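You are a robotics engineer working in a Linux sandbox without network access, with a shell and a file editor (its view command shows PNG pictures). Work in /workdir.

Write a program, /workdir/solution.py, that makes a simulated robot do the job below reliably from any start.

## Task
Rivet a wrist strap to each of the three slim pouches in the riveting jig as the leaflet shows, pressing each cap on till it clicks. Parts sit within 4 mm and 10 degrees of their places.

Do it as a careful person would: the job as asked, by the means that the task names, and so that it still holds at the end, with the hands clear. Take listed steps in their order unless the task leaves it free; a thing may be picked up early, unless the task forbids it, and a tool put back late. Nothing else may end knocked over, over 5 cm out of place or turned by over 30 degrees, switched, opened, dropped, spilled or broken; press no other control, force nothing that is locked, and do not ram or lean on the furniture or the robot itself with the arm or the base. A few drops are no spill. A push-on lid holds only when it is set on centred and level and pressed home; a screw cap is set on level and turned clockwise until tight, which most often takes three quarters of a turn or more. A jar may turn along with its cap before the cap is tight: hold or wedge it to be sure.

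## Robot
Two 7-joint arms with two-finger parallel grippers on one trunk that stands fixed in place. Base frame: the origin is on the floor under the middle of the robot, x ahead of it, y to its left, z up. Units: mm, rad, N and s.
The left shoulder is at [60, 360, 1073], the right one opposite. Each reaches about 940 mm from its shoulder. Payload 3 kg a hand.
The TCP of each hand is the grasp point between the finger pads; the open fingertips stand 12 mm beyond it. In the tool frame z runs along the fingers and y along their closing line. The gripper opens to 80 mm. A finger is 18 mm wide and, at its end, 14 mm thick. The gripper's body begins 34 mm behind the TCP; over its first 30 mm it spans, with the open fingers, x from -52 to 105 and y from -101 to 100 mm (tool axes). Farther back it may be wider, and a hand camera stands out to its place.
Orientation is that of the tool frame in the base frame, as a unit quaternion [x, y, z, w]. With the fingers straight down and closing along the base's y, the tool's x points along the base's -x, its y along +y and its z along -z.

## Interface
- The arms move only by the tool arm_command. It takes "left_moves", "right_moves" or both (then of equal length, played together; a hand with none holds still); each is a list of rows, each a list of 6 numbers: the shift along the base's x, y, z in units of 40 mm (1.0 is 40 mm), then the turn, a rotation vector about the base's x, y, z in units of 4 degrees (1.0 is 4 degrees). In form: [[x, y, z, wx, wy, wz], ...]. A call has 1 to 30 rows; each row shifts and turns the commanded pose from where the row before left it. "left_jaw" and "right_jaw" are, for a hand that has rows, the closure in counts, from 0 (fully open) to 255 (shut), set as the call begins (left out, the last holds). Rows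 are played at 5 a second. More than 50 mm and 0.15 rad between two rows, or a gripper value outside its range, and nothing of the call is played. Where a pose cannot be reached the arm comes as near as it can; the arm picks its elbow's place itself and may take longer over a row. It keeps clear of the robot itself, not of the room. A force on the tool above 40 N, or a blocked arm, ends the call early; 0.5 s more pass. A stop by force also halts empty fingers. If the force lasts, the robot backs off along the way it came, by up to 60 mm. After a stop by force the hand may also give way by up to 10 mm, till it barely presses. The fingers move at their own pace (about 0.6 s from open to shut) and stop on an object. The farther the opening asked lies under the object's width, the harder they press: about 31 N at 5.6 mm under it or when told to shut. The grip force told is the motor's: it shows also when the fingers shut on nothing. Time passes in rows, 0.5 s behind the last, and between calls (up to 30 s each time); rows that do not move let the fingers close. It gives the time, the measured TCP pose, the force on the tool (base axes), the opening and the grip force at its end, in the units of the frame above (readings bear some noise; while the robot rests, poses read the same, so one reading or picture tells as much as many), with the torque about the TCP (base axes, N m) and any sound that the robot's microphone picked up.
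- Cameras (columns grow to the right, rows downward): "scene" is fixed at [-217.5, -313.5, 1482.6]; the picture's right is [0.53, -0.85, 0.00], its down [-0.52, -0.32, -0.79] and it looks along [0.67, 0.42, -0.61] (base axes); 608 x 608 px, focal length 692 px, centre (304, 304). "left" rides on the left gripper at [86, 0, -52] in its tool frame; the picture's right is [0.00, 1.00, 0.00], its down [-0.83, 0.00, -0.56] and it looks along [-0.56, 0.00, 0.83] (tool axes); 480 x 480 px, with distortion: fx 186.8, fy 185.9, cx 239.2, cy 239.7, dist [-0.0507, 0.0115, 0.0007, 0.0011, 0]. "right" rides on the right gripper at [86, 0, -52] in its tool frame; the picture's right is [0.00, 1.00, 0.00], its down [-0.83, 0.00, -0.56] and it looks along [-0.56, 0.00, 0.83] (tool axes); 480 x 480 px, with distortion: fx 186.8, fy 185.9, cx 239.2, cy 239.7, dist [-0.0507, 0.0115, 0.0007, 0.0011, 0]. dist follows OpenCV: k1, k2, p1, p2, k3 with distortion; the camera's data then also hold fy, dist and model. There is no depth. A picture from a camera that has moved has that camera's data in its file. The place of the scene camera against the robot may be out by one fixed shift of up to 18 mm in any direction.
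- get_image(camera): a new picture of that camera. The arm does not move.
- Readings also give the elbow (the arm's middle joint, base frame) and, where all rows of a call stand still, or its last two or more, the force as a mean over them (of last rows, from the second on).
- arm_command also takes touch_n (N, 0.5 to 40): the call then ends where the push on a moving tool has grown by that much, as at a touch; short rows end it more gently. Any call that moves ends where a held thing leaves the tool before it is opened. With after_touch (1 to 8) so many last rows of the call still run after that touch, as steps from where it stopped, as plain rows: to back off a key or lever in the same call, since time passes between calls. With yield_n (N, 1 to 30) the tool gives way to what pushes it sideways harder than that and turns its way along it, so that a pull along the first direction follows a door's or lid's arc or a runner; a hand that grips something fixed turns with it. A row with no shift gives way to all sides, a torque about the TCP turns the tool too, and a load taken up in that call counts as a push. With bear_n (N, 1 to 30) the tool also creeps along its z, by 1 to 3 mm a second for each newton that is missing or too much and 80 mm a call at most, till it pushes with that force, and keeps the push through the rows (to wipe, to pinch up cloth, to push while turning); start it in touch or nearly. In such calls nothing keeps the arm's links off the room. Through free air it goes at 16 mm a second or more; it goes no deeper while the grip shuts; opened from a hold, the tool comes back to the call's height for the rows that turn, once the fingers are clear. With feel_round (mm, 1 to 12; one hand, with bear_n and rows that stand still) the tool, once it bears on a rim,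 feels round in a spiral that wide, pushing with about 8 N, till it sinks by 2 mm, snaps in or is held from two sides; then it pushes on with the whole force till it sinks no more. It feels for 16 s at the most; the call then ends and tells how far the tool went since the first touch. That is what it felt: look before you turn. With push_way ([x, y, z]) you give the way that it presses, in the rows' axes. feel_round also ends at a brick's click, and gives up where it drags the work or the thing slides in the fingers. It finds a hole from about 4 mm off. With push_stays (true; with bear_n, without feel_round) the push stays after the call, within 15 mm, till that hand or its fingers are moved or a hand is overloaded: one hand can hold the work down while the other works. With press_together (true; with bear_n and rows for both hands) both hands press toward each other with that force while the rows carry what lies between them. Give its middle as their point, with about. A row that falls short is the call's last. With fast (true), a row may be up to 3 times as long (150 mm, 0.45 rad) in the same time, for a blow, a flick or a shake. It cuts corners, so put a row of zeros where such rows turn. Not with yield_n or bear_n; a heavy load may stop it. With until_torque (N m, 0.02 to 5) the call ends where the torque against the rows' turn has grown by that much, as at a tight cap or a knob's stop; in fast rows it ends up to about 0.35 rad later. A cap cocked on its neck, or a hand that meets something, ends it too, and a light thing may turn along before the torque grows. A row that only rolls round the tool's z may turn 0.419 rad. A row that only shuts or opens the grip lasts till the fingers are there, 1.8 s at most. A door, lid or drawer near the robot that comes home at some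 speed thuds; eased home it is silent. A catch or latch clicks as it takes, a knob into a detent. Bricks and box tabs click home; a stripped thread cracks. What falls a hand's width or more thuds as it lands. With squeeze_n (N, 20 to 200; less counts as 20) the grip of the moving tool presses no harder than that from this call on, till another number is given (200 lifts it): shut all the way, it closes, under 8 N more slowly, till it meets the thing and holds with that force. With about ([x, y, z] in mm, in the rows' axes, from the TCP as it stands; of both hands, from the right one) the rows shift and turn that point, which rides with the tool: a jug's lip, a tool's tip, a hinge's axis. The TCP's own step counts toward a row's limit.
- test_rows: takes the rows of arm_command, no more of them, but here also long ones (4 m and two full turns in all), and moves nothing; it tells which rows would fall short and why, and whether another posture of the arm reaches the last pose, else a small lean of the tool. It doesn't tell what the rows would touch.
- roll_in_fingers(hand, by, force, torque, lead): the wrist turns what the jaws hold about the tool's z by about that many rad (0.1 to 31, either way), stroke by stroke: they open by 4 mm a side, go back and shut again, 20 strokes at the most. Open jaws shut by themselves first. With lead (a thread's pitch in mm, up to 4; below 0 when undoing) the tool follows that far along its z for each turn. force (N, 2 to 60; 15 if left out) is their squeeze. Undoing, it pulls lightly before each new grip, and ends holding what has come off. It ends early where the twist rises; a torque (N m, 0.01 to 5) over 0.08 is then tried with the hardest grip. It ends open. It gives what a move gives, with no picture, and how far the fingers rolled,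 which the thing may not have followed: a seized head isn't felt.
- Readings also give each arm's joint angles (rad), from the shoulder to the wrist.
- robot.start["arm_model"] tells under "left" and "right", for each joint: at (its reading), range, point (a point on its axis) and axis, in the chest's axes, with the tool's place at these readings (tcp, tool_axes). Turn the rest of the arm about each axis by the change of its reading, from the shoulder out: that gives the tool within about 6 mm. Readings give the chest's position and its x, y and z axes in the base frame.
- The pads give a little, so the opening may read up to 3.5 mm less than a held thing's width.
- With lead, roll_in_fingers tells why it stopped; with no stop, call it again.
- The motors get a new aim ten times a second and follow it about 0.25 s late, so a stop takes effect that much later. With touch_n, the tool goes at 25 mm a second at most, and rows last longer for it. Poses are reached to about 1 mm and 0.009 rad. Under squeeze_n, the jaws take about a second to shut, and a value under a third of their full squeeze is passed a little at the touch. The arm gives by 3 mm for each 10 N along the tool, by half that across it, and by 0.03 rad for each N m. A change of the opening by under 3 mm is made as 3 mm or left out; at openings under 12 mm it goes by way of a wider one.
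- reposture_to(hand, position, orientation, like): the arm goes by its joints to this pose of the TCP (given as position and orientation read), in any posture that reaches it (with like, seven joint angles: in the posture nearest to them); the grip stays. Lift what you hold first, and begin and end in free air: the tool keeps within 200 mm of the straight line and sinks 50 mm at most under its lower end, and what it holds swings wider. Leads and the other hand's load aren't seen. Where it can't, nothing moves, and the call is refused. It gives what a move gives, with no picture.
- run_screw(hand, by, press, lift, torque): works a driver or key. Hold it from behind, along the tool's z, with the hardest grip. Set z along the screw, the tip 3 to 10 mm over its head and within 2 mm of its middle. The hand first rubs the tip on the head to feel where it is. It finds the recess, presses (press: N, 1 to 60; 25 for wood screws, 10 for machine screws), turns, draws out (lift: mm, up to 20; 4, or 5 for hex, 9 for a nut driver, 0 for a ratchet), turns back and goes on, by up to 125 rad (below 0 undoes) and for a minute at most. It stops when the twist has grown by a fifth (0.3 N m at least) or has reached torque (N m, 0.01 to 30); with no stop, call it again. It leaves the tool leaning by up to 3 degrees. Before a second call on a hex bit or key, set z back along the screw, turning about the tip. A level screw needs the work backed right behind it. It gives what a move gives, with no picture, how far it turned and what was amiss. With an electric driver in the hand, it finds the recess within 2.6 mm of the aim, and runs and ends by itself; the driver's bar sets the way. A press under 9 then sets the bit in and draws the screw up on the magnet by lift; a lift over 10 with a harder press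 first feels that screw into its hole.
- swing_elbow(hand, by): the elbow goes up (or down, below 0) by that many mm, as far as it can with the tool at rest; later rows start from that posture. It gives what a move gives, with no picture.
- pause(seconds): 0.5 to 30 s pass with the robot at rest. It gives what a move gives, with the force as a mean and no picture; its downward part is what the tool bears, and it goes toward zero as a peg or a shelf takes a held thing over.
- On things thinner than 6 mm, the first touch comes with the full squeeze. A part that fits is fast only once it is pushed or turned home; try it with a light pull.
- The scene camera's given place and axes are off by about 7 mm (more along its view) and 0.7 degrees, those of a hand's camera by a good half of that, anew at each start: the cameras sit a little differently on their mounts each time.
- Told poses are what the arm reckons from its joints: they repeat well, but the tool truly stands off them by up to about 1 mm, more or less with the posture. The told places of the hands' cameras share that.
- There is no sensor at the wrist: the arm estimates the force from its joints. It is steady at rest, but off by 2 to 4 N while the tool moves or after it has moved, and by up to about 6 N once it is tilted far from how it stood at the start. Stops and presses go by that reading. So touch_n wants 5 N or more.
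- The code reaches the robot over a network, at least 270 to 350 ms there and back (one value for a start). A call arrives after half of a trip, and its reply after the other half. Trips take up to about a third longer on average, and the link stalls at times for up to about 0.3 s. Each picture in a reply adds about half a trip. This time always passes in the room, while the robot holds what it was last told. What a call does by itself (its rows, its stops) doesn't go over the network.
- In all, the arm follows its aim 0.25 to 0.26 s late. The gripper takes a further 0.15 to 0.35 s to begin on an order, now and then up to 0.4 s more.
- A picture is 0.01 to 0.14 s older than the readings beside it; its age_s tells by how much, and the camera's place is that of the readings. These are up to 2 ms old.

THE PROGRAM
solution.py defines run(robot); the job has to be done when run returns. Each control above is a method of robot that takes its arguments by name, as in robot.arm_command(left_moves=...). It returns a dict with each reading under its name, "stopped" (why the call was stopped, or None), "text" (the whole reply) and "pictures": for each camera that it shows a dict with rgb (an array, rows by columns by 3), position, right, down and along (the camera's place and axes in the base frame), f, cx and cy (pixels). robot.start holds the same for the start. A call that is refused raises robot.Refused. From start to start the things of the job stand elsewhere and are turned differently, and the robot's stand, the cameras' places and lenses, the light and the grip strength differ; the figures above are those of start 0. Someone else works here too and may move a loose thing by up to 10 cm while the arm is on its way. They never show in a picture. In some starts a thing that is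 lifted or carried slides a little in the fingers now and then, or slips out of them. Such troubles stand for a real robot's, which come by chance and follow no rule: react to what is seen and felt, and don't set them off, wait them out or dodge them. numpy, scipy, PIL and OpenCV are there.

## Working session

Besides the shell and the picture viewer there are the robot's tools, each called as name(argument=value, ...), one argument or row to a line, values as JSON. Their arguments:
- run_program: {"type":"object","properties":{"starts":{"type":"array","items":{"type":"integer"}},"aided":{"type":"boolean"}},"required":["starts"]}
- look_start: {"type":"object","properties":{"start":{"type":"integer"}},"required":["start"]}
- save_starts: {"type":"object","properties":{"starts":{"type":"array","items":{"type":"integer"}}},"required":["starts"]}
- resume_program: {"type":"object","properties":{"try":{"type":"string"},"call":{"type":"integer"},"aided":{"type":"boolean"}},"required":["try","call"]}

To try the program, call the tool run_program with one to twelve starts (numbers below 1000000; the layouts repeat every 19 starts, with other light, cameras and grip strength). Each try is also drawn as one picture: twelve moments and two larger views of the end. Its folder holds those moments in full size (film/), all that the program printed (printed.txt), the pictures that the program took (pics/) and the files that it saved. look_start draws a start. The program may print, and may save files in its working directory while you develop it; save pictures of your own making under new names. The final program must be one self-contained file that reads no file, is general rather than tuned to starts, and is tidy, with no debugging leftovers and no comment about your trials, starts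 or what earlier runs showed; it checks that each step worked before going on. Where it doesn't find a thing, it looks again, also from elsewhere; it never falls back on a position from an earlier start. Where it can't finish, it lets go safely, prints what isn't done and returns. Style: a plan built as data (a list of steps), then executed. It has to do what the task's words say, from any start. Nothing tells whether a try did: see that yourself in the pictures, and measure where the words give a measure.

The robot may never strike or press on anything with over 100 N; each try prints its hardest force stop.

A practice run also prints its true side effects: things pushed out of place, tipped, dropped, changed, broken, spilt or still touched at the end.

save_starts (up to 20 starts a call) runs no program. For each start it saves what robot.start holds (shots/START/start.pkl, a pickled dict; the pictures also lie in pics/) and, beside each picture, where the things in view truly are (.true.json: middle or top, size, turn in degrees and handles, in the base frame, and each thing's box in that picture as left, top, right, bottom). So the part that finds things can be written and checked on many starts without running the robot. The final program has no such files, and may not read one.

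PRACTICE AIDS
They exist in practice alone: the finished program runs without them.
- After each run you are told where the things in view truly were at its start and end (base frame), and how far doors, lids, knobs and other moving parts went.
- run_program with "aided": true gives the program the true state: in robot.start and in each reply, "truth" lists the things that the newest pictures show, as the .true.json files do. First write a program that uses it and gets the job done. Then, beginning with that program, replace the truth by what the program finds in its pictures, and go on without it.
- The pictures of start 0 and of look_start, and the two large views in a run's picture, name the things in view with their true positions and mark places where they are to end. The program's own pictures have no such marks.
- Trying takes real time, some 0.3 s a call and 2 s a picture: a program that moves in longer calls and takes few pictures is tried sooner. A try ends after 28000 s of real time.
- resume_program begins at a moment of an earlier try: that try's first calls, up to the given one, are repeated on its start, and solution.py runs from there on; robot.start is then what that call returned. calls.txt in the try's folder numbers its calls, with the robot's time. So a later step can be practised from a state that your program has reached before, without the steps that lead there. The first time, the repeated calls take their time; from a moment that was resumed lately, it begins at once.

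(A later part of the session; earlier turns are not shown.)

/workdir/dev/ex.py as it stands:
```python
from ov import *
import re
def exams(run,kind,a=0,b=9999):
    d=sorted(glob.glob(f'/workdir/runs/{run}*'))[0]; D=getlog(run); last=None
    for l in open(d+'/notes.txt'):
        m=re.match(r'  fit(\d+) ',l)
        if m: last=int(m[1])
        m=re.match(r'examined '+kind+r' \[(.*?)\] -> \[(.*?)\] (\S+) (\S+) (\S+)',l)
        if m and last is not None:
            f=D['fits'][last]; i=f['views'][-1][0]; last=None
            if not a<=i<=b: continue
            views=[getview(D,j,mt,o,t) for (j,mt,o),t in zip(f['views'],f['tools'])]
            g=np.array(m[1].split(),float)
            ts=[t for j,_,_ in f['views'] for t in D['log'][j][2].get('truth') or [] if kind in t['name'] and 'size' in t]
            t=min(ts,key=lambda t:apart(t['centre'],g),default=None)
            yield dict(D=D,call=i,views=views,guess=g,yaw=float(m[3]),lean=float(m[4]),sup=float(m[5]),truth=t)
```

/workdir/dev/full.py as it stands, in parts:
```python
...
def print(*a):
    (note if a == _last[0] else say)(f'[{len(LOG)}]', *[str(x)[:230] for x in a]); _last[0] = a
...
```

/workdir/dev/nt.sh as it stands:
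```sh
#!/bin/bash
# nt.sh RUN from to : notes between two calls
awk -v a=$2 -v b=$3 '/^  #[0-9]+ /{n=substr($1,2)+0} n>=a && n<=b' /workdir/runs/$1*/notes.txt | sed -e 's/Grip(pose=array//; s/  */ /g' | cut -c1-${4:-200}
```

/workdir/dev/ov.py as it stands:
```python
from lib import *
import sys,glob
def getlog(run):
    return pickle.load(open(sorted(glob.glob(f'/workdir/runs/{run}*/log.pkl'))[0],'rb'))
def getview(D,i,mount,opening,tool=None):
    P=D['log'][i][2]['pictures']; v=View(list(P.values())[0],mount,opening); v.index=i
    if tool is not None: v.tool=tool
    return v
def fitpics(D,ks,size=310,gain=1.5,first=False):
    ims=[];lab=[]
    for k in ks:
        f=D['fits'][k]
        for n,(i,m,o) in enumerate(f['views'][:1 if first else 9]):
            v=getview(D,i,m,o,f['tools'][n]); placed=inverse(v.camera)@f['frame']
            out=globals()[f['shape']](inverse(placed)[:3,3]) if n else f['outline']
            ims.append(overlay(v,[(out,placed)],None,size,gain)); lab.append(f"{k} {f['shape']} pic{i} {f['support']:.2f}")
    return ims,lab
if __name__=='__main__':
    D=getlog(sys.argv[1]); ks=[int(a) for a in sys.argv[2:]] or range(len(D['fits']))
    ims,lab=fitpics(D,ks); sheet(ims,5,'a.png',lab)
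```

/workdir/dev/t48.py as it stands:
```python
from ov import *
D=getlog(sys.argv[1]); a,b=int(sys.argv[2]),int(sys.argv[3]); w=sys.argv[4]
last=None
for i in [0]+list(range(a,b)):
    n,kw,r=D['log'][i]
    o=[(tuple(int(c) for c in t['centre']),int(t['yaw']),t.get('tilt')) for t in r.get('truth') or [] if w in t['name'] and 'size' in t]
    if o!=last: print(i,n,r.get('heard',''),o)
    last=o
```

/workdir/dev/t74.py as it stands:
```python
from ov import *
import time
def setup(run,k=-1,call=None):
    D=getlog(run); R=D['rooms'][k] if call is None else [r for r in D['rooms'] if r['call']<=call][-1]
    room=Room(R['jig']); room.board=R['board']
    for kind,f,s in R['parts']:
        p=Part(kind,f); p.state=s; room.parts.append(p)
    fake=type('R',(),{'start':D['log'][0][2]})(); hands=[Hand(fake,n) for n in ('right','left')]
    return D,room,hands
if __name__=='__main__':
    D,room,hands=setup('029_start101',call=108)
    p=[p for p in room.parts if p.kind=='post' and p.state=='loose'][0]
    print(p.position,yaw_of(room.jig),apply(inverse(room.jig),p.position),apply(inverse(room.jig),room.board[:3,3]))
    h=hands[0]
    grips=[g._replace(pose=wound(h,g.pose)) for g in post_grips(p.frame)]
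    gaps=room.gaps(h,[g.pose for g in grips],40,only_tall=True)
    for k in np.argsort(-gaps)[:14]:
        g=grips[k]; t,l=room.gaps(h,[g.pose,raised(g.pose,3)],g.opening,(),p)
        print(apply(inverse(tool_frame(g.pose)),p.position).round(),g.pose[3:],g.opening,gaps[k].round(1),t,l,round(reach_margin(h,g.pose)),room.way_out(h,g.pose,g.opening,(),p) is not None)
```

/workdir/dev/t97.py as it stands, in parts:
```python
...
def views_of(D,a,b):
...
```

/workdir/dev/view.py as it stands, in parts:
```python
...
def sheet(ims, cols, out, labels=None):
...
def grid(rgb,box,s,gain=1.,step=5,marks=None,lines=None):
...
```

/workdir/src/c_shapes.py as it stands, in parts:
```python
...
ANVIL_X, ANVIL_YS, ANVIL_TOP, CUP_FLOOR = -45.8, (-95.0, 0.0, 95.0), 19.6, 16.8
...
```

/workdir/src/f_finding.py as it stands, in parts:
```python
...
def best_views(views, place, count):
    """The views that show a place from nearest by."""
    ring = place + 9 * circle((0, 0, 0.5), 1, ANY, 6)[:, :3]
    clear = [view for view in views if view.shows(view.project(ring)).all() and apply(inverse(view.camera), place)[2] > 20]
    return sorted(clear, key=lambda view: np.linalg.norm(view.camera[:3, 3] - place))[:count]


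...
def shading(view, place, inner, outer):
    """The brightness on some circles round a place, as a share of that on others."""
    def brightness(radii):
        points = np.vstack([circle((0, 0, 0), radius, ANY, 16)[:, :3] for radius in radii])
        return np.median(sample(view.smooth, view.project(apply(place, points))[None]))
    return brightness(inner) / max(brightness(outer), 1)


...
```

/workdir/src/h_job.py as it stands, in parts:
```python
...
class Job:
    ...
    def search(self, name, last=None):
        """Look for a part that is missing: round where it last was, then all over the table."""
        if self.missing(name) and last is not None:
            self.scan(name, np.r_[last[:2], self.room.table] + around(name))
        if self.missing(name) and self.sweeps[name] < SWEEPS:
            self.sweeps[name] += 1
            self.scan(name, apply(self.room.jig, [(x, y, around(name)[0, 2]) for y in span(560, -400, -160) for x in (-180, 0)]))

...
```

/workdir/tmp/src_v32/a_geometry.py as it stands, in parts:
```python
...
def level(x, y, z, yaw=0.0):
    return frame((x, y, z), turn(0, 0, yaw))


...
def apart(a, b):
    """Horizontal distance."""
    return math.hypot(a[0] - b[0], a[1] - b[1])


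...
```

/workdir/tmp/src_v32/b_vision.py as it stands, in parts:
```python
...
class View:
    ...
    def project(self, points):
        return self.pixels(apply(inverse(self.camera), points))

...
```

run_program(
  starts=[0,1,2,3,4,5,9,10],
  aided=true,
)

```text
start 0: the program ran to its end; ended at 490 s after 245 calls; force stops 0; side effects: none; picture: runs/034_start0/film.png
truly, at the start (base frame, mm): rivet post middle [289.0, 116.0, 747.0], turned -100.0 degrees; slim pouch middle [453.0, 487.0, 751.0], turned -175.0 degrees; short strap tab middle [346.0, 9.0, 763.0], turned -176.0 degrees; rivet post middle [592.0, -124.0, 747.0], turned 124.0 degrees; slim pouch middle [522.0, 589.0, 751.0], turned 176.0 degrees; short strap tab middle [350.0, -41.0, 763.0], turned -176.0 degrees; rivet post middle [498.0, -48.0, 756.0], turned -77.0 degrees; slim pouch middle [391.0, 734.0, 751.0], turned 57.0 degrees; short strap tab middle [353.0, -91.0, 763.0], turned -176.0 degrees; rivet cap middle [465.0, 17.0, 763.0], turned -86.0 degrees; rivet cap middle [468.0, -33.0, 763.0], turned -86.0 degrees; rivet cap middle [471.0, -83.0, 763.0], turned -86.0 degrees; strap leaflet middle [634.0, 265.0, 888.0], turned -90.0 degrees; riveting jig middle [465.0, 265.0, 754.0], turned -90.0 degrees; rivet board middle [406.0, -37.0, 751.0], turned -86.0 degrees; short wrist strap middle [264.0, -97.0, 750.0]
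truly, at the end (base frame, mm): rivet post middle [420.0, 265.0, 764.0], turned -132.0 degrees; slim pouch middle [453.0, 487.0, 751.0], turned -175.0 degrees; short strap tab middle [346.0, 9.0, 763.0], turned -176.0 degrees; rivet post middle [592.0, -124.0, 747.0], turned 124.0 degrees; slim pouch middle [522.0, 589.0, 751.0], turned 176.0 degrees; short strap tab middle [350.0, -41.0, 763.0], turned -176.0 degrees; rivet post middle [498.0, -48.0, 756.0], turned -77.0 degrees; slim pouch middle [391.0, 734.0, 751.0], turned 57.0 degrees; short strap tab middle [353.0, -91.0, 763.0], turned -176.0 degrees; rivet cap middle [325.0, 77.0, 746.0], turned -69.0 degrees; rivet cap middle [477.0, -165.0, 744.0], turned -154.0 degrees; rivet cap middle [471.0, -83.0, 763.0], turned -86.0 degrees; rivet board middle [406.0, -37.0, 751.0], turned -86.0 degrees; short wrist strap middle [264.0, -97.0, 750.0]; short wrist strap middle [261.0, -47.0, 749.0]; short wrist strap middle [258.0, 3.0, 749.0]
[65] drop a post: a post was no longer where it had been
post let go ([420.0, 265.0, 764.0], 0) [419. 265. 757.]
on side ([325.0, 77.0, 746.0], 87) [326.  79. 749.] 90
[141] topple a cap: list.remove(x): x not in list
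on side ([481.0, -158.0, 746.0], 89) [ 481. -154.  747.] 93
FETCHED 235 ([476.0, -158.0, 784.0], 0) [ 473. -157.  793.   -0.    0.]
[246] All three straps are riveted.
calls 246 pictures 83 sim None real 745

start 1: the program ran to its end; ended at 472 s after 260 calls; force stops 1, the hardest at 40 N; side effects: none; picture: runs/034_start1/film.png
truly, at the start (base frame, mm): rivet post middle [650.0, -149.0, 747.0], turned -57.0 degrees; slim pouch middle [415.0, 443.0, 751.0], turned 172.0 degrees; short strap tab middle [406.0, -29.0, 763.0], turned -180.0 degrees; rivet post middle [314.0, 167.0, 747.0], turned 14.0 degrees; slim pouch middle [513.0, 532.0, 751.0], turned -179.0 degrees; short strap tab middle [406.0, -79.0, 763.0], turned -180.0 degrees; rivet post middle [488.0, -233.0, 747.0], turned 4.0 degrees; slim pouch middle [399.0, 722.0, 751.0], turned -176.0 degrees; short strap tab middle [406.0, -129.0, 763.0], turned -180.0 degrees; rivet cap middle [524.0, -29.0, 763.0], turned -90.0 degrees; rivet cap middle [524.0, -79.0, 763.0], turned -90.0 degrees; rivet cap middle [524.0, -129.0, 763.0], turned -90.0 degrees; strap leaflet middle [634.0, 215.0, 888.0], turned -90.0 degrees; riveting jig middle [465.0, 215.0, 754.0], turned -90.0 degrees; rivet board middle [462.0, -79.0, 751.0], turned -90.0 degrees; short wrist strap middle [316.0, -129.0, 751.0]
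truly, at the end (base frame, mm): rivet post middle [650.0, -149.0, 747.0], turned -57.0 degrees; slim pouch middle [415.0, 443.0, 751.0], turned 172.0 degrees; rivet post middle [420.0, 215.0, 764.0], turned 15.0 degrees; slim pouch middle [513.0, 532.0, 751.0], turned -179.0 degrees; short strap tab middle [406.0, -79.0, 763.0], turned -180.0 degrees; rivet post middle [438.0, -214.0, 747.0], turned 7.0 degrees; slim pouch middle [399.0, 722.0, 751.0], turned -176.0 degrees; short strap tab middle [406.0, -129.0, 763.0], turned -180.0 degrees; rivet cap middle [573.0, -222.0, 744.0], turned 125.0 degrees; rivet cap middle [524.0, -129.0, 763.0], turned -90.0 degrees; rivet board middle [462.0, -79.0, 751.0], turned -90.0 degrees; riveting jig middle [465.0, 215.0, 754.0], turned -90.0 degrees
post let go ([420.0, 215.0, 764.0], 0) [419. 215. 757.]
on side ([519.0, -218.0, 744.0], 180) [ 523. -204.  750.] 90
[261] right the cap: no cap can be got at
calls 261 pictures 77 sim None real 714
Traceback (most recent call last):
  File "solution.py", line 2113, in dev_run
    body(rec)
    ~~~~^^^^^
  File "solution.py", line 2133, in body
    _run(r)
    ~~~~^^^
  File "solution.py", line 2062, in run
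    failures[step.key] += not attempt(job, robot, step)
                              ~~~~~~~^^^^^^^^^^^^^^^^^^
  File "solution.py", line 2126, in attempt
    return _attempt(job, robot, step)
  File "solution.py", line 2053, in attempt
    job.done[step.key] = step.action(job, *step.arguments)
                         ~~~~~~~~~~~^^^^^^^^^^^^^^^^^^^^^^
  File "solution.py", line 2162, in righting
    hand = job.fetch('cap', 0)
  File "solution.py", line 1865, in fetch
    self.pick(part, hand, grip)
    ~~~~~~~~~^^^^^^^^^^^^^^^^^^
  File "solution.py", line 1765, in pick
    self.travel(hand, hover, grip.opening)
    ~~~~~~~~~~~^^^^^^^^^^^^^^^^^^^^^^^^^^^
  File "solution.py", line 1590, in travel
    return self.follow(hand, self.room.route(hand, goal, max(hand.opening, opening or 0), hand.load, hand.part), opening)
           ~~~~~~~~~~~^^^^^^^^^^^^^^^^^^^^^^^^^^^^^^^^^^^^^^^^^^^^^^^^^^^^^^^^^^^^^^^^^^^^^^^^^^^^^^^^^^^^^^^^^^^^^^^^^^^
  File "solution.py", line 1578, in follow
    hand.go(list(run)[-1][1], opening=opening, **options)
    ~~~~~~~^^^^^^^^^^^^^^^^^^^^^^^^^^^^^^^^^^^^^^^^^^^^^^
  File "solution.py", line 658, in go
    stopped = self.move(*poses, **options)
  File "solution.py", line 644, in move
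    stopped = self.send([row for row, _, _ in chunk], opening, **options)
  File "solution.py", line 625, in send
    self.reply = self.robot.arm_command(**options)
                 ~~~~~~~~~~~~~~~~~~~~~~^^^^^^^^^^^
  File "solution.py", line 2085, in call
    if len(LOG) > LIMIT: raise Abort('too many calls')
                         ^^^^^^^^^^^^^^^^^^^^^^^^^^^^^
<run_path>.Abort: too many calls

start 2: the program ran to its end; ended at 504 s after 260 calls; force stops 0; side effects: none; picture: runs/034_start2/film.png
truly, at the start (base frame, mm): rivet post middle [442.0, -161.0, 744.0], turned -148.0 degrees; slim pouch middle [590.0, 348.0, 751.0], turned -163.0 degrees; short strap tab middle [353.0, -239.0, 763.0], turned -165.0 degrees; rivet post middle [594.0, -279.0, 747.0], turned 172.0 degrees; slim pouch middle [369.0, 343.0, 751.0], turned -6.0 degrees; short strap tab middle [366.0, -287.0, 763.0], turned -165.0 degrees; rivet post middle [326.0, -212.0, 756.0], turned -74.0 degrees; slim pouch middle [431.0, 510.0, 751.0], turned 172.0 degrees; short strap tab middle [380.0, -336.0, 763.0], turned -165.0 degrees; rivet cap middle [467.0, -208.0, 763.0], turned -75.0 degrees; rivet cap middle [480.0, -256.0, 763.0], turned -75.0 degrees; rivet cap middle [494.0, -304.0, 763.0], turned -75.0 degrees; strap leaflet middle [635.0, 65.0, 888.0], turned -90.0 degrees; rivet board middle [421.0, -272.0, 751.0], turned -75.0 degrees; riveting jig middle [465.0, 65.0, 754.0], turned -90.0 degrees; short wrist strap middle [293.0, -359.0, 751.0]
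truly, at the end (base frame, mm): rivet post middle [442.0, -161.0, 744.0], turned -148.0 degrees; slim pouch middle [574.0, 407.0, 751.0], turned -159.0 degrees; short strap tab middle [353.0, -239.0, 763.0], turned -165.0 degrees; rivet post middle [311.0, 75.0, 747.0], turned 168.0 degrees; slim pouch middle [369.0, 343.0, 751.0], turned -6.0 degrees; short strap tab middle [366.0, -287.0, 763.0], turned -165.0 degrees; rivet post middle [411.0, 63.0, 762.0], turned -81.0 degrees; slim pouch middle [431.0, 510.0, 751.0], turned 172.0 degrees; short strap tab middle [380.0, -336.0, 763.0], turned -165.0 degrees; rivet cap middle [324.0, -149.0, 746.0], turned -99.0 degrees; rivet cap middle [480.0, -256.0, 763.0], turned -75.0 degrees; rivet cap middle [494.0, -304.0, 763.0], turned -75.0 degrees; short wrist strap middle [267.0, -263.0, 750.0]; rivet board middle [421.0, -272.0, 751.0], turned -75.0 degrees; short wrist strap middle [280.0, -311.0, 751.0]; short wrist strap middle [293.0, -359.0, 751.0]
o the middle anvil: the left arm did not arrive (out of reach)
calls 261 pictures 87 sim 504.0 real 767
Traceback (most recent call last):
  File "solution.py", line 2113, in dev_run
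    body(rec)
    ~~~~^^^^^
  File "solution.py", line 2133, in body
    _run(r)
    ~~~~^^^
  File "solution.py", line 2062, in run
    failures[step.key] += not attempt(job, robot, step)
                              ~~~~~~~^^^^^^^^^^^^^^^^^^
  File "solution.py", line 2126, in attempt
    return _attempt(job, robot, step)
  File "solution.py", line 2053, in attempt
    job.done[step.key] = step.action(job, *step.arguments)
                         ~~~~~~~~~~~^^^^^^^^^^^^^^^^^^^^^^
  File "solution.py", line 2154, in topple
    job.pick(cap, hand, grip); FORCE.append(-45.0); job.set_down(hand, job.hands)
                                                    ~~~~~~~~~~~~^^^^^^^^^^^^^^^^^
  File "solution.py", line 1817, in set_down
    self.find_again(part)
    ~~~~~~~~~~~~~~~^^^^^^
  File "solution.py", line 1752, in find_again
    place = self.examine(part.kind, footprint(part), least=least)
  File "solution.py", line 1681, in examine
    closer = self.look_closely(guess[:3, 3], kind.height, kind.backs, kind.views)
  File "solution.py", line 1667, in look_closely
    return [view for pose in poses for view in self.glance(hand, pose, 30)]
                                               ~~~~~~~~~~~^^^^^^^^^^^^^^^^
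  File "solution.py", line 1637, in glance
    self.travel(hand, pose, opening)
    ~~~~~~~~~~~^^^^^^^^^^^^^^^^^^^^^
  File "solution.py", line 1590, in travel
    return self.follow(hand, self.room.route(hand, goal, max(hand.opening, opening or 0), hand.load, hand.part), opening)
           ~~~~~~~~~~~^^^^^^^^^^^^^^^^^^^^^^^^^^^^^^^^^^^^^^^^^^^^^^^^^^^^^^^^^^^^^^^^^^^^^^^^^^^^^^^^^^^^^^^^^^^^^^^^^^^
  File "solution.py", line 1578, in follow
    hand.go(list(run)[-1][1], opening=opening, **options)
    ~~~~~~~^^^^^^^^^^^^^^^^^^^^^^^^^^^^^^^^^^^^^^^^^^^^^^
  File "solution.py", line 658, in go
    stopped = self.move(*poses, **options)
  File "solution.py", line 644, in move
    stopped = self.send([row for row, _, _ in chunk], opening, **options)
  File "solution.py", line 625, in send
    self.reply = self.robot.arm_command(**options)
                 ~~~~~~~~~~~~~~~~~~~~~~^^^^^^^^^^^
  File "solution.py", line 2085, in call
    if len(LOG) > LIMIT: raise Abort('too many calls')
                         ^^^^^^^^^^^^^^^^^^^^^^^^^^^^^
<run_path>.Abort: too many calls

start 3: the program ran to its end; ended at 259 s after 136 calls; force stops 1, the hardest at 40 N; side effects: none; picture: runs/034_start3/film.png
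truly, at the start (base frame, mm): rivet post middle [623.0, -243.0, 747.0], turned 28.0 degrees; slim pouch middle [389.0, 336.0, 751.0], turned 169.0 degrees; short strap tab middle [434.0, -140.0, 763.0], turned -180.0 degrees; rivet post middle [277.0, -197.0, 747.0], turned -164.0 degrees; slim pouch middle [536.0, 443.0, 751.0], turned 165.0 degrees; short strap tab middle [434.0, -190.0, 763.0], turned -180.0 degrees; rivet post middle [482.0, -65.0, 747.0], turned -164.0 degrees; slim pouch middle [449.0, 597.0, 751.0], turned -164.0 degrees; short strap tab middle [434.0, -240.0, 763.0], turned -180.0 degrees; rivet cap middle [552.0, -140.0, 763.0], turned -90.0 degrees; rivet cap middle [552.0, -190.0, 763.0], turned -90.0 degrees; rivet cap middle [552.0, -240.0, 763.0], turned -90.0 degrees; strap leaflet middle [634.0, 115.0, 888.0], turned -90.0 degrees; riveting jig middle [465.0, 115.0, 754.0], turned -90.0 degrees; rivet board middle [490.0, -190.0, 751.0], turned -90.0 degrees; short wrist strap middle [344.0, -140.0, 751.0]
truly, at the end (base frame, mm): rivet post middle [623.0, -243.0, 747.0], turned 28.0 degrees; slim pouch middle [389.0, 336.0, 751.0], turned 169.0 degrees; slim pouch middle [536.0, 443.0, 751.0], turned 165.0 degrees; rivet post middle [420.0, 115.0, 764.0], turned -163.0 degrees; slim pouch middle [449.0, 597.0, 751.0], turned -164.0 degrees; short strap tab middle [434.0, -240.0, 763.0], turned -180.0 degrees; rivet cap middle [516.0, -316.0, 744.0], turned -158.0 degrees; rivet cap middle [552.0, -190.0, 763.0], turned -90.0 degrees; rivet cap middle [552.0, -240.0, 763.0], turned -90.0 degrees; rivet board middle [490.0, -190.0, 751.0], turned -90.0 degrees; riveting jig middle [465.0, 115.0, 754.0], turned -90.0 degrees
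post let go ([420.0, 115.0, 764.0], 0) [419. 115. 757.]
on side ([521.0, -309.0, 746.0], 87) [ 523. -305.  747.] 96
FETCHED 126 ([516.0, -307.0, 783.0], 0) [ 514. -307.  793.    0.    0.]
[137] All three straps are riveted.
calls 137 pictures 43 sim None real 426

start 4: the program ran to its end; ended at 352 s after 187 calls; force stops 1, the hardest at 40 N; side effects: none; picture: runs/034_start4/film.png
truly, at the start (base frame, mm): rivet post middle [381.0, -365.0, 747.0], turned 15.0 degrees; slim pouch middle [427.0, 288.0, 751.0], turned 172.0 degrees; short strap tab middle [375.0, -200.0, 763.0], turned -175.0 degrees; rivet post middle [443.0, -122.0, 747.0], turned -104.0 degrees; slim pouch middle [589.0, 402.0, 751.0], turned 171.0 degrees; short strap tab middle [379.0, -250.0, 763.0], turned -175.0 degrees; rivet post middle [543.0, -179.0, 744.0], turned 109.0 degrees; slim pouch middle [354.0, 504.0, 751.0], turned 176.0 degrees; short strap tab middle [384.0, -300.0, 763.0], turned -175.0 degrees; rivet cap middle [493.0, -189.0, 763.0], turned -85.0 degrees; rivet cap middle [497.0, -239.0, 763.0], turned -85.0 degrees; rivet cap middle [502.0, -289.0, 763.0], turned -85.0 degrees; strap leaflet middle [635.0, 65.0, 888.0], turned -90.0 degrees; riveting jig middle [465.0, 65.0, 754.0], turned -90.0 degrees; short wrist strap middle [295.0, -308.0, 751.0]; rivet board middle [435.0, -245.0, 751.0], turned -85.0 degrees
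truly, at the end (base frame, mm): rivet post middle [381.0, -365.0, 747.0], turned 15.0 degrees; slim pouch middle [427.0, 288.0, 751.0], turned 172.0 degrees; short strap tab middle [375.0, -200.0, 763.0], turned -175.0 degrees; rivet post middle [420.0, 65.0, 764.0], turned -80.0 degrees; slim pouch middle [589.0, 402.0, 751.0], turned 171.0 degrees; short strap tab middle [380.0, -250.0, 763.0], turned -175.0 degrees; rivet post middle [543.0, -179.0, 744.0], turned 109.0 degrees; slim pouch middle [354.0, 504.0, 751.0], turned 176.0 degrees; short strap tab middle [384.0, -299.0, 763.0], turned -175.0 degrees; rivet cap middle [479.0, -365.0, 744.0], turned -160.0 degrees; rivet cap middle [498.0, -239.0, 763.0], turned -85.0 degrees; rivet cap middle [502.0, -289.0, 763.0], turned -85.0 degrees; rivet board middle [437.0, -244.0, 751.0], turned -85.0 degrees; short wrist strap middle [295.0, -308.0, 751.0]; short wrist strap middle [291.0, -258.0, 751.0]; short wrist strap middle [286.0, -208.0, 751.0]
post let go ([420.0, 65.0, 765.0], 23) [419.  66. 757.]
[105] set a post into the middle anvil: the fingers did not get the post
on side ([498.0, -357.0, 746.0], 87) [ 500. -352.  745.] 93
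FETCHED 177 ([476.0, -364.0, 784.0], 0) [ 474. -363.  793.   -0.    0.]
[188] All three straps are riveted.
calls 188 pictures 60 sim None real 556

start 5: the program ran to its end; ended at 491 s after 260 calls; force stops 0; side effects: none; picture: runs/034_start5/film.png
truly, at the start (base frame, mm): rivet post middle [565.0, -326.0, 747.0], turned -68.0 degrees; slim pouch middle [482.0, 323.0, 751.0], turned 180.0 degrees; short strap tab middle [415.0, -150.0, 763.0], turned 177.0 degrees; rivet post middle [519.0, -103.0, 744.0], turned -49.0 degrees; slim pouch middle [593.0, 452.0, 751.0], turned -174.0 degrees; short strap tab middle [413.0, -200.0, 763.0], turned 177.0 degrees; rivet post middle [306.0, -24.0, 747.0], turned -64.0 degrees; slim pouch middle [559.0, 586.0, 751.0], turned -74.0 degrees; short strap tab middle [410.0, -250.0, 763.0], turned 177.0 degrees; rivet cap middle [533.0, -155.0, 763.0], turned -93.0 degrees; rivet cap middle [531.0, -205.0, 763.0], turned -93.0 degrees; rivet cap middle [529.0, -255.0, 763.0], turned -93.0 degrees; strap leaflet middle [634.0, 115.0, 888.0], turned -90.0 degrees; riveting jig middle [465.0, 115.0, 754.0], turned -90.0 degrees; rivet board middle [469.0, -202.0, 751.0], turned -93.0 degrees; short wrist strap middle [321.0, -246.0, 751.0]
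truly, at the end (base frame, mm): rivet post middle [493.0, -328.0, 747.0], turned -63.0 degrees; slim pouch middle [482.0, 323.0, 751.0], turned 180.0 degrees; short strap tab middle [415.0, -150.0, 763.0], turned 177.0 degrees; rivet post middle [519.0, -103.0, 744.0], turned -49.0 degrees; slim pouch middle [593.0, 452.0, 751.0], turned -174.0 degrees; short strap tab middle [413.0, -200.0, 763.0], turned 177.0 degrees; rivet post middle [413.0, 120.0, 762.0], turned -131.0 degrees; slim pouch middle [559.0, 586.0, 751.0], turned -74.0 degrees; short strap tab middle [410.0, -250.0, 763.0], turned 177.0 degrees; rivet cap middle [533.0, -155.0, 763.0], turned -93.0 degrees; rivet cap middle [531.0, -205.0, 763.0], turned -93.0 degrees; rivet cap middle [529.0, -255.0, 763.0], turned -93.0 degrees; short wrist strap middle [321.0, -246.0, 751.0]; short wrist strap middle [323.0, -196.0, 751.0]
tion.py", line 2133, in body
    _run(r)
    ~~~~^^^
  File "solution.py", line 2062, in run
    failures[step.key] += not attempt(job, robot, step)
                              ~~~~~~~^^^^^^^^^^^^^^^^^^
  File "solution.py", line 2126, in attempt
    return _attempt(job, robot, step)
  File "solution.py", line 2052, in attempt
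    job.recover()
    ~~~~~~~~~~~^^
  File "solution.py", line 1893, in recover
    self.search(part.kind, footprint(part)[:3, 3])
    ~~~~~~~~~~~^^^^^^^^^^^^^^^^^^^^^^^^^^^^^^^^^^^
  File "solution.py", line 1744, in search
    self.scan(name, apply(self.room.jig, [(x, y, around(name)[0, 2]) for y in span(560, -400, -160) for x in (-180, 0)]))
    ~~~~~~~~~^^^^^^^^^^^^^^^^^^^^^^^^^^^^^^^^^^^^^^^^^^^^^^^^^^^^^^^^^^^^^^^^^^^^^^^^^^^^^^^^^^^^^^^^^^^^^^^^^^^^^^^^^^^^
  File "solution.py", line 1728, in scan
    self.gather(name, views)
    ~~~~~~~~~~~^^^^^^^^^^^^^
  File "solution.py", line 1695, in gather
    place = self.examine(name, guess, views) if self.missing(name) and is_new(guess[:3, 3]) else None
            ~~~~~~~~~~~~^^^^^^^^^^^^^^^^^^^^
  File "solution.py", line 1681, in examine
    closer = self.look_closely(guess[:3, 3], kind.height, kind.backs, kind.views)
  File "solution.py", line 1667, in look_closely
    return [view for pose in poses for view in self.glance(hand, pose, 30)]
                                               ~~~~~~~~~~~^^^^^^^^^^^^^^^^
  File "solution.py", line 1637, in glance
    self.travel(hand, pose, opening)
    ~~~~~~~~~~~^^^^^^^^^^^^^^^^^^^^^
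  File "solution.py", line 1590, in travel
    return self.follow(hand, self.room.route(hand, goal, max(hand.opening, opening or 0), hand.load, hand.part), opening)
           ~~~~~~~~~~~^^^^^^^^^^^^^^^^^^^^^^^^^^^^^^^^^^^^^^^^^^^^^^^^^^^^^^^^^^^^^^^^^^^^^^^^^^^^^^^^^^^^^^^^^^^^^^^^^^^
  File "solution.py", line 1578, in follow
    hand.go(list(run)[-1][1], opening=opening, **options)
    ~~~~~~~^^^^^^^^^^^^^^^^^^^^^^^^^^^^^^^^^^^^^^^^^^^^^^
  File "solution.py", line 658, in go
    stopped = self.move(*poses, **options)
  File "solution.py", line 644, in move
    stopped = self.send([row for row, _, _ in chunk], opening, **options)
  File "solution.py", line 625, in send
    self.reply = self.robot.arm_command(**options)
                 ~~~~~~~~~~~~~~~~~~~~~~^^^^^^^^^^^
  File "solution.py", line 2085, in call
    if len(LOG) > LIMIT: raise Abort('too many calls')
                         ^^^^^^^^^^^^^^^^^^^^^^^^^^^^^
<run_path>.Abort: too many calls

start 9: the program ran to its end; ended at 285 s after 152 calls; force stops 0; side effects: none; picture: runs/034_start9/film.png
truly, at the start (base frame, mm): rivet post middle [446.0, 125.0, 747.0], turned 178.0 degrees; slim pouch middle [623.0, 353.0, 751.0], turned -169.0 degrees; short strap tab middle [507.0, -112.0, 763.0], turned 174.0 degrees; rivet post middle [693.0, -265.0, 747.0], turned 60.0 degrees; slim pouch middle [717.0, 494.0, 751.0], turned 102.0 degrees; short strap tab middle [502.0, -161.0, 763.0], turned 174.0 degrees; slim pouch middle [528.0, 519.0, 751.0], turned -109.0 degrees; short strap tab middle [497.0, -211.0, 763.0], turned 174.0 degrees; rivet cap middle [625.0, -123.0, 763.0], turned -96.0 degrees; rivet cap middle [620.0, -173.0, 763.0], turned -96.0 degrees; rivet cap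 middle [615.0, -223.0, 763.0], turned -96.0 degrees; strap leaflet middle [784.0, 115.0, 888.0], turned -90.0 degrees; riveting jig middle [615.0, 115.0, 754.0], turned -90.0 degrees; rivet board middle [558.0, -167.0, 751.0], turned -96.0 degrees; short wrist strap middle [408.0, -202.0, 749.0]; short wrist strap middle [413.0, -153.0, 750.0]
truly, at the end (base frame, mm): rivet post middle [569.0, 115.0, 764.0], turned -180.0 degrees; slim pouch middle [623.0, 353.0, 751.0], turned -169.0 degrees; short strap tab middle [507.0, -112.0, 763.0], turned 174.0 degrees; rivet post middle [693.0, -265.0, 747.0], turned 60.0 degrees; slim pouch middle [717.0, 494.0, 751.0], turned 102.0 degrees; short strap tab middle [502.0, -161.0, 763.0], turned 174.0 degrees; slim pouch middle [528.0, 519.0, 751.0], turned -109.0 degrees; short strap tab middle [497.0, -211.0, 763.0], turned 174.0 degrees; rivet cap middle [568.0, -296.0, 744.0], turned -157.0 degrees; rivet cap middle [615.0, -223.0, 763.0], turned -96.0 degrees; rivet board middle [558.0, -167.0, 751.0], turned -96.0 degrees; short wrist strap middle [408.0, -202.0, 749.0]; short wrist strap middle [413.0, -153.0, 750.0]; short wrist strap middle [418.0, -103.0, 750.0]; riveting jig middle [615.0, 115.0, 754.0], turned -90.0 degrees
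post let go ([570.0, 115.0, 764.0], 0) [570. 115. 757.]
on side ([591.0, -288.0, 746.0], 87) [ 591. -283.  747.] 95
FETCHED 142 ([566.0, -287.0, 783.0], 0) [ 565. -287.  792.    0.    0.]
[153] All three straps are riveted.
calls 153 pictures 46 sim None real 456

start 10: the program ran to its end; ended at 462 s after 251 calls; force stops 0; side effects: riv cap1 on the floor; picture: runs/034_start10/film.png
truly, at the start (base frame, mm): rivet post middle [417.0, -228.0, 747.0], turned 27.0 degrees; slim pouch middle [489.0, 389.0, 751.0], turned -4.0 degrees; short strap tab middle [571.0, -119.0, 763.0], turned 168.0 degrees; rivet post middle [550.0, -16.0, 747.0], turned 148.0 degrees; slim pouch middle [477.0, 511.0, 751.0], turned -167.0 degrees; short strap tab middle [560.0, -168.0, 763.0], turned 168.0 degrees; rivet post middle [712.0, -163.0, 756.0], turned -92.0 degrees; slim pouch middle [679.0, 549.0, 751.0], turned 69.0 degrees; short strap tab middle [549.0, -217.0, 763.0], turned 168.0 degrees; rivet cap middle [686.0, -144.0, 763.0], turned -102.0 degrees; rivet cap middle [676.0, -193.0, 763.0], turned -102.0 degrees; rivet cap middle [665.0, -242.0, 763.0], turned -102.0 degrees; riveting jig middle [565.0, 165.0, 754.0], turned -90.0 degrees; strap leaflet middle [734.0, 165.0, 888.0], turned -90.0 degrees; rivet board middle [615.0, -180.0, 751.0], turned -102.0 degrees; short wrist strap middle [462.0, -198.0, 751.0]
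truly, at the end (base frame, mm): rivet post middle [417.0, -228.0, 747.0], turned 27.0 degrees; slim pouch middle [489.0, 389.0, 751.0], turned -4.0 degrees; short strap tab middle [571.0, -119.0, 763.0], turned 168.0 degrees; rivet post middle [520.0, 165.0, 764.0], turned 33.0 degrees; slim pouch middle [477.0, 511.0, 751.0], turned -167.0 degrees; short strap tab middle [560.0, -168.0, 763.0], turned 168.0 degrees; rivet post middle [712.0, -163.0, 756.0], turned -92.0 degrees; slim pouch middle [679.0, 549.0, 751.0], turned 69.0 degrees; short strap tab middle [549.0, -217.0, 763.0], turned 168.0 degrees; rivet cap middle [476.0, -259.0, 746.0], turned -149.0 degrees; short wrist strap middle [462.0, -198.0, 751.0]; short wrist strap middle [473.0, -149.0, 751.0]; rivet board middle [615.0, -180.0, 751.0], turned -102.0 degrees; short wrist strap middle [483.0, -100.0, 751.0]; riveting jig middle [565.0, 165.0, 754.0], turned -90.0 degrees
post let go ([520.0, 165.0, 765.0], 27) [518. 165. 757.]
[131] topple a cap: the cap slipped out of the fingers
on side ([476.0, -259.0, 746.0], 89) [ 471. -256.  750.] 90
[252] topple a cap: list.remove(x): x not in list
[252] Not done: topple a cap; right the cap
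calls 252 pictures 95 sim None real 681
```

```bash
cd /workdir; for s in 1 3 4; do echo "-- $s"; grep -B2 -A1 -i "force" runs/034_start$s/notes.txt | grep -v "^  fit" | sed 's/  */ /g' | cut -c1-170 | head -5; done; echo; dev/nt.sh 034_start1 85 262 130 | grep "examined\|^grip\|^slide\|^\[\|^glance\|^on" | sed 's/pose=//; s/, opening.*grade/ g/' | awk '!/examined/ || $NF>0.42' | cut -c1-120 | head -22; echo; dev/nt.sh 034_start10 118 132 150 | grep -v "^ fit"
```

```text
-- 1
 #78 t=148.0 l [424.0, 215.2, 783.2] F [2.0, 2.4, 1.1] w 3.2 
 #79 t=149.4 l [424.3, 214.6, 777.9] F [-0.3, -0.4, 1.0] w 3.2 
 #80 t=151.9 l [424.5, 214.9, 772.4] F [-1.0, 1.0, 0.6] w 3.2 {'touch_n': 5} stopped in row 8 (left hand): the force on the tool changed by as much as was asked; the comm
height post -0.1 off [0.12 0.01] left
--
-- 3
 #77 t=139.2 l [425.6, 115.0, 784.2] F [0.0, 0.5, 0.2] w 3.2 
 #78 t=140.6 l [424.7, 115.2, 778.9] F [0.5, 0.0, 1.4] w 3.2 
 #79 t=142.9 l [425.0, 115.0, 773.4] F [0.6, 1.3, 0.7] w 3.2 {'touch_n': 5} stopped in row 7 (left hand): the force on the tool changed by as much as was asked; the comma
height post -0.2 off [-0.15 0.07] left
--
-- 4
 #112 t=199.3 l [425.9, 65.1, 785.0] F [0.0, 0.8, 0.4] w 3.1 
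 #113 t=200.8 l [425.9, 64.9, 781.0] F [0.0, 1.2, -0.3] w 3.4 
 #114 t=203.4 l [426.6, 65.4, 773.7] F [1.1, 0.8, -0.3] w 3.4 {'touch_n': 5} stopped in row 8 (left hand): the force on the tool changed by as much as was asked; the comm
height post -0.9 off [0.79 0.08] left
--

on side ([519.0, -218.0, 744.0], 180) [ 523. -204. 750.] 90
examined cap [ 487.49 -233.18 740.23] -> [ 487.75 -233.18 737.69] 0 3 0.5789506779144724
grip cap [ 487.75 -233.18 737.69] right ([ 487.75, -233.18, 752.49, -0. , 0. ]) g=1)
examined cap [ 437.58 -214.88 740.23] -> [ 437.63 -215.67 737.95] 0 2 0.7527571303050914
grip cap [ 437.63 -215.67 737.95] right ([ 437.63, -215.67, 752.75, 0. , 0. ]) g=1)
examined cap [ 437.03 -214.88 740.23] -> [ 436.96 -214.79 737.99] 0 2 0.8332799568758343
grip cap [ 436.96 -214.79 737.99] right ([ 436.96, -214.79, 752.79, 0. , 0. ]) g=1)
examined cap [ 437.44 -214.88 740.23] -> [ 436.88 -214.8 738.11] 0 2 0.8622251495887725
grip cap [ 436.88 -214.8 738.11] right ([ 436.88, -214.8 , 752.91, 0. , 0. ]) g=1)
examined cap [ 436.78 -214.88 740.23] -> [ 437.21 -214.32 737.85] 1 2 0.730251443221115
grip cap [ 437.21 -214.32 737.85] right ([ 437.21, -214.32, 752.65, 0. , 0. ]) g=1)
examined cap [ 437.04 -214.88 740.23] -> [ 437.17 -213.85 738.08] 1 2 0.7797234728012543
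grip cap [ 437.17 -213.85 738.08] right ([ 437.17, -213.85, 752.88, 0. , 0. ]) g=1)
examined cap [ 436.46 -214.88 740.23] -> [ 436.6 -215.14 737.71] 1 2 0.8270426206616749
grip cap [ 436.6 -215.14 737.71] right ([ 436.6 , -215.14, 752.51, 0. , 0. ]) g=1)
examined cap [ 437.36 -214.89 740.23] -> [ 437.9 -213.64 737.78] 1 3 0.7933436569770921
grip cap [ 437.9 -213.64 737.78] right ([ 437.9 , -213.64, 752.58, 0. , 0. ]) g=1)
examined cap [ 437.8 -214.88 740.23] -> [ 437.53 -214.2 737.91] 1 2 0.8100904903421678
[261] right the cap: no cap can be got at
grip cap [ 437.53 -214.2 737.91] right ([ 437.53, -214.2 , 752.71, 0. , 0. ]) g=1)
examined post [518.44 164.86 757.01] -> [517.61 161.95 758.03] 60 26 0.678848359140233
grip post [517.61 161.95 758.03] left ([520.91, 167.96, 775.96, 61.26, 0. ]) g=1)

 #118 t=218.6 l [524.0, 165.2, 796.3] F [-0.4, -0.2, 1.1] w 22.1 
== topple a cap (call 120)
 #120 t=222.2 l [330.6, 559.4, 999.6] F [0.5, -0.1, 0.8] w 22.1 
 #121 t=226.8 r [625.6, -198.6, 793.9] F [-0.2, 2.1, -2.0] w 23.8 {'right_jaw': 178} 
 #122 t=228.0 r [676.7, -199.2, 792.9] F [-0.9, -0.4, -0.2] w 23.8 {'right_jaw': 178} 
 #124 t=230.6 r [676.0, -198.3, 770.4] F [0.6, 2.6, 3.1] w 23.8 {'touch_n': 8} 
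 #125 t=232.6 r [675.9, -198.2, 770.4] F [0.6, 2.6, 3.0] w 11.8 {'right_jaw': 238} 
 #126 t=233.8 r [675.4, -197.9, 792.8] F [-0.5, 1.7, -0.4] w 11.8 
 #127 t=236.2 r [625.7, -197.9, 793.5] F [1.7, 0.6, 1.6] w 11.8 
 #128 t=243.1 r [482.1, -264.3, 823.0] F [0.5, 1.0, -0.2] w 11.3 
 #129 t=244.2 r [477.4, -266.3, 824.2] F [-0.6, 2.9, 0.4] w 5.5 stopped in row 1 (right hand): the held thing left the tool; the commanded pose is now
 #130 t=245.6 r [477.5, -266.2, 824.2] F [-0.8, 2.7, 0.4] w 5.5 {'heard': 'thud, thud, thud'}
[131] topple a cap: the cap slipped out of the fingers
== topple a cap (call 131)
 #131 t=250.1 r [448.3, -197.8, 856.6] F [0.1, -0.9, -1.8] w 79.9 {'right_jaw': 0} 
```

```bash
cd /workdir; for s in 1 3 4; do echo "-- $s"; grep -B3 -A3 "stopped" runs/034_start$s/notes.txt | grep -v "^  fit" | sed 's/  */ /g' | awk '/stopped/ && !/as much as was asked/ {print p2; print p1; print; getline; print; getline; print} {p2=p1; p1=$0}' | cut -c1-190 | head -6; done; cd dev; python t48.py 034_start1 84 100 cap | cut -c1-120 | tail -6
```

```text
-- 1
grip cap [ 487.75 -233.18 737.69] right Grip(pose=array([ 487.75, -233.18, 752.49, -0. , 0. ]), opening=28, width=11.7, grade=1)
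 #123 t=231.4 r [489.1, -233.1, 791.6] F [-1.8, 1.0, -2.2] w 27.4 {'right_jaw': 166} 
 #125 t=235.0 r [488.5, -233.6, 752.3] F [-1.1, -0.6, 0.2] w 27.4 {'touch_n': 8} stopped in row 9 (right hand): the force on the tool passed its limit at 40 N (the readings are from after th
 #126 t=236.6 r [488.3, -233.6, 752.3] F [-2.7, -0.6, 1.0] w 27.4 {'touch_n': 5} stopped in row 3 (right hand): the force on the tool changed by as much as was asked; the commanded pose now 
 #127 t=238.6 r [488.4, -233.6, 752.3] F [-2.3, -0.6, 0.4] w 10.4 {'right_jaw': 238} 
 ~~~~~~~^^^^^^^^^^^^^^^^^^^^^^^^^^^^^^^^^^^^^^^^^^^^^^
-- 3
FETCHED 126 ([516.0, -307.0, 783.0], 0) [ 514. -307. 793. 0. 0.]
 #126 t=240.8 r [515.8, -315.3, 777.5] F [-2.2, 0.5, 0.2] w 11.5 
 #127 t=245.4 r [515.6, -315.2, 752.1] F [-1.8, 0.6, -0.2] w 11.5 {'touch_n': 6} stopped in row 19 (right hand): the force on the tool passed its limit at 40 N (the readings are from after t
 #128 t=247.1 r [515.6, -315.2, 752.1] F [-1.6, 0.4, -0.1] w 28.4 {'right_jaw': 166} 
 #129 t=248.7 r [515.7, -315.1, 776.5] F [-0.8, 0.5, -0.3] w 28.4 
-- 4
grip cap [ 475.41 -364.05 740.11] right Grip(pose=array([ 475.41, -364.05, 752.91, 0. , 0. ]), opening=26, width=11.7, grade=0)
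 #171 t=324.9 r [475.9, -364.5, 791.2] F [0.2, 1.4, -0.4] w 26.4 {'right_jaw': 172} 
 #173 t=328.4 r [474.8, -364.3, 752.1] F [-0.7, -0.3, 0.1] w 26.4 {'touch_n': 8} stopped in row 9 (right hand): the force on the tool passed its limit at 40 N (the readings are from after th
 #174 t=329.9 r [474.7, -364.4, 752.0] F [-1.1, -0.6, 0.7] w 26.4 {'touch_n': 5} stopped in row 3 (right hand): the force on the tool changed by as much as was asked; the commanded pose now 
 #175 t=332.2 r [474.8, -364.3, 752.0] F [-0.7, -0.4, 0.5] w 11.4 {'right_jaw': 238} 
89 arm_command  [((524, -28, 787), -90, 0), ((524, -79, 763), -90, 0), ((524, -129, 763), -90, 0)]
90 arm_command  [((445, -119, 800), -143, 45), ((524, -79, 763), -90, 0), ((524, -129, 763), -90, 0)]
91 arm_command  [((522, -208, 821), 150, 90), ((524, -79, 763), -90, 0), ((524, -129, 763), -90, 0)]
92 arm_command  [((521, -208, 774), 150, 90), ((524, -79, 763), -90, 0), ((524, -129, 763), -90, 0)]
93 arm_command  [((521, -208, 750), 150, 90), ((524, -79, 763), -90, 0), ((524, -129, 763), -90, 0)]
94 arm_command  [((519, -218, 744), 127, 180), ((524, -79, 763), -90, 0), ((524, -129, 763), -90, 0)]
```

```bash
cd /workdir; for s in 2 5; do grep "^post let\|^\[" runs/034_start$s/notes.txt | head -4 | cut -c1-120; grep "examined\|^grip" runs/034_start$s/notes.txt | sed 's/pose=//; s/, opening.*grade/ g/; s/  */ /g' | awk '/^grip/{g=1} g' | head -9 | cut -c1-130; done; for s in 0 10 3 4 9; do grep -B1 "^on side" runs/034_start$s/notes.txt | grep examined | sed 's/  */ /g'| cut -c1-120; done
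cd dev; cat > t100.py <<'E'
from ex import *
import view as V
ims=[];lab=[]
for run in ('034_start2','034_start5','034_start4','034_start10'):
    n=int(re.search(r'#(\d+)[^\n]*\npost let go',open(f'/workdir/runs/{run}/notes.txt').read())[1])
    for e in exams(run,'post',n,n+40):
        if e['truth'] and apart(e['truth']['centre'],e['guess'])<15:
            print(run,e['call'],e['truth'])
            for v in e['views'][:3]:
                u=v.project(np.array(e['truth']['centre'])); r=33
                ims.append(V.grid(v.rgb,(int(u[0]-r),int(u[1]-r),int(u[0]+r),int(u[1]+r)),3,1.5,0,[])); lab.append(run[4:])
            break
sheet(ims,6,'a.png',lab)
E
python t100.py
```

```text
post let go ([412.0, 63.0, 762.0], 96) [420.  64. 757.]
[203] set a post into the middle anvil: the right arm did not arrive (out of reach)
[234] set a post into the middle anvil: the left arm did not arrive (out of reach)
grip post [ 325.91 -212.62 749.4 ] left Grip(array([ 328.41, -216.95, 765.4 , -60. , 0. ]) g=0)
examined post [420.91 376.4 740.4 ] -> [417.46 374.29 743.46] -60 41 0.30188047731821743
examined post [ 296.39 -114.48 740.4 ] -> [ 295.54 -115.88 740.4 ] 0 0 0.12838396182961534
examined post [382.08 320.78 762.4 ] -> [381.2 317.67 743.86] -160 39 0.4300538797932308
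examined post [565.32 240.33 740.4 ] -> [571.26 237.56 742.6 ] -180 29 0.35799431049673885
examined post [560.48 352.82 762.4 ] -> [556.95 356.41 762.4 ] 0 0 0.10847859528738002
examined post [575.55 328.86 762.4 ] -> [579.78 325.58 762.4 ] 0 0 0.10655355606478199
examined post [407.5 346.36 757.4 ] -> [405.32 340.64 761.4 ] 140 39 0.3824332704184386
examined post [ 294.89 -115.98 740.4 ] -> [ 293.91 -116.49 740.4 ] 0 0 0.10384062293902196
post let go ([413.0, 120.0, 762.0], 97) [420. 115. 757.]
[201] set a post into the middle anvil: a post was no longer where it had been
grip post [305.79 -24.13 740.01] right Grip(array([310.79, -24.13, 756.01, 0. , 0. ]) g=0)
examined post [295.61 -62.08 740.01] -> [295.78 -65.05 740.01] 0 0 0.10043924749834028
examined post [ 439.79 -181.85 749.01] -> [ 438.15 -184.06 752.64] -60 38 0.1934299306748769
examined post [551.74 175.32 750.01] -> [559.63 172.79 756.47] 45 109 0.37172877219606354
examined post [ 450.34 -210.34 749.01] -> [ 437.69 -206.44 770.9 ] -120 109 0.3388199136801782
examined post [ 453.27 -165.33 749.01] -> [ 445.76 -154.21 772.01] 45 109 0.2990661100274464
examined post [541.04 302.8 762.01] -> [536.65 300.37 762.01] 0 0 0.41090645671143594
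examined post [ 427.76 -157.87 764.51] -> [ 431.17 -160.11 769.29] -105 109 0.38642500253817363
examined post [633.78 470.95 762.01] -> [638.92 473.62 766.6 ] -160 43 0.48659391964033355
examined cap [323.85 77.91 740.17] -> [328.33 80.1 738.39] 105 4 0.45257130476036905
examined cap [ 479.2 -156.56 741.02] -> [ 481.39 -153.51 745.59] 60 93 0.6551520192354973
examined cap [ 471.81 -257.59 742.55] -> [ 472.14 -255.87 746.2 ] -63 87 0.5054948597806234
examined cap [ 519.68 -306.86 743.34] -> [ 523.38 -305.35 746.15] 60 96 0.5737329334750437
examined cap [ 501.23 -355.49 742.21] -> [ 500.02 -351.65 745.06] 61 93 0.5670879960983329
examined cap [ 588.95 -286.02 741.77] -> [ 591.16 -283.26 745.38] 60 95 0.620975819857836
034_start4 92 {'name': 'rivet post', 'centre': [420.0, 65.0, 765.0], 'size': [12.0, 12.0, 15.0], 'yaw': -102.0, 'tilt': 23, 'foot_top_z': [756.0, 774.0]}
034_start10 89 {'name': 'rivet post', 'centre': [520.0, 165.0, 765.0], 'size': [12.0, 12.0, 15.0], 'yaw': 95.0, 'tilt': 27, 'foot_top_z': [755.0, 776.0]}
```

View /workdir/tmp/a.png

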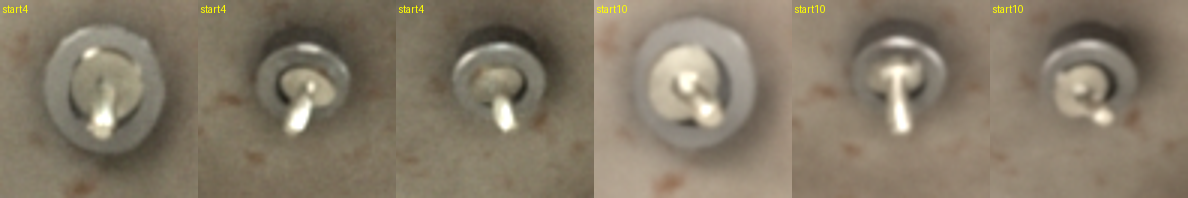

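```bash
cd /workdir/dev; cat > t101.py <<'E'
from t97 import *
import re, view as V
ims=[];lab=[]
for run,c in (('034_start2',(412,63,762)),('034_start5',(413,120,762))):
    n=int(re.search(r'#(\d+)[^\n]*\npost let go',open(f'/workdir/runs/{run}/notes.txt').read())[1])
    D=getlog(run); D['rooms']=[D['rooms'][5]]*7; vs=views_of(D,n,n+10); jig=D['rooms'][5]['jig']; cup=jig@level(ANVIL_X,0,ANVIL_TOP)
    print([t for t in D['log'][n+3][2]['truth'] if 'post' in t['name'] and apart(t['centre'],c)<9])
    bv=best_views(vs,cup[:3,3],3)
    print([round(float(shading(v,cup,(3.2,4,4.8),(7.5,8.8))),2) for v in bv])
    for v in bv:
        u=v.project(cup[:3,3]); r=25
        ims.append(V.grid(v.rgb,(int(u[0]-r),int(u[1]-r),int(u[0]+r),int(u[1]+r)),4,1.5,0,[])); lab.append(run[4:])
sheet(ims,6,'a.png',lab)
E
python t101.py
```

```text
[{'name': 'rivet post', 'centre': [412.0, 63.0, 762.0], 'size': [12.0, 12.0, 15.0], 'yaw': -73.0, 'tilt': 96, 'foot_top_z': [754.0, 770.0]}]
[0.71, 0.68, 0.9]
[{'name': 'rivet post', 'centre': [413.0, 120.0, 762.0], 'size': [12.0, 12.0, 15.0], 'yaw': -131.0, 'tilt': 97, 'foot_top_z': [752.0, 771.0]}]
[0.77, 0.64, 0.63]
```

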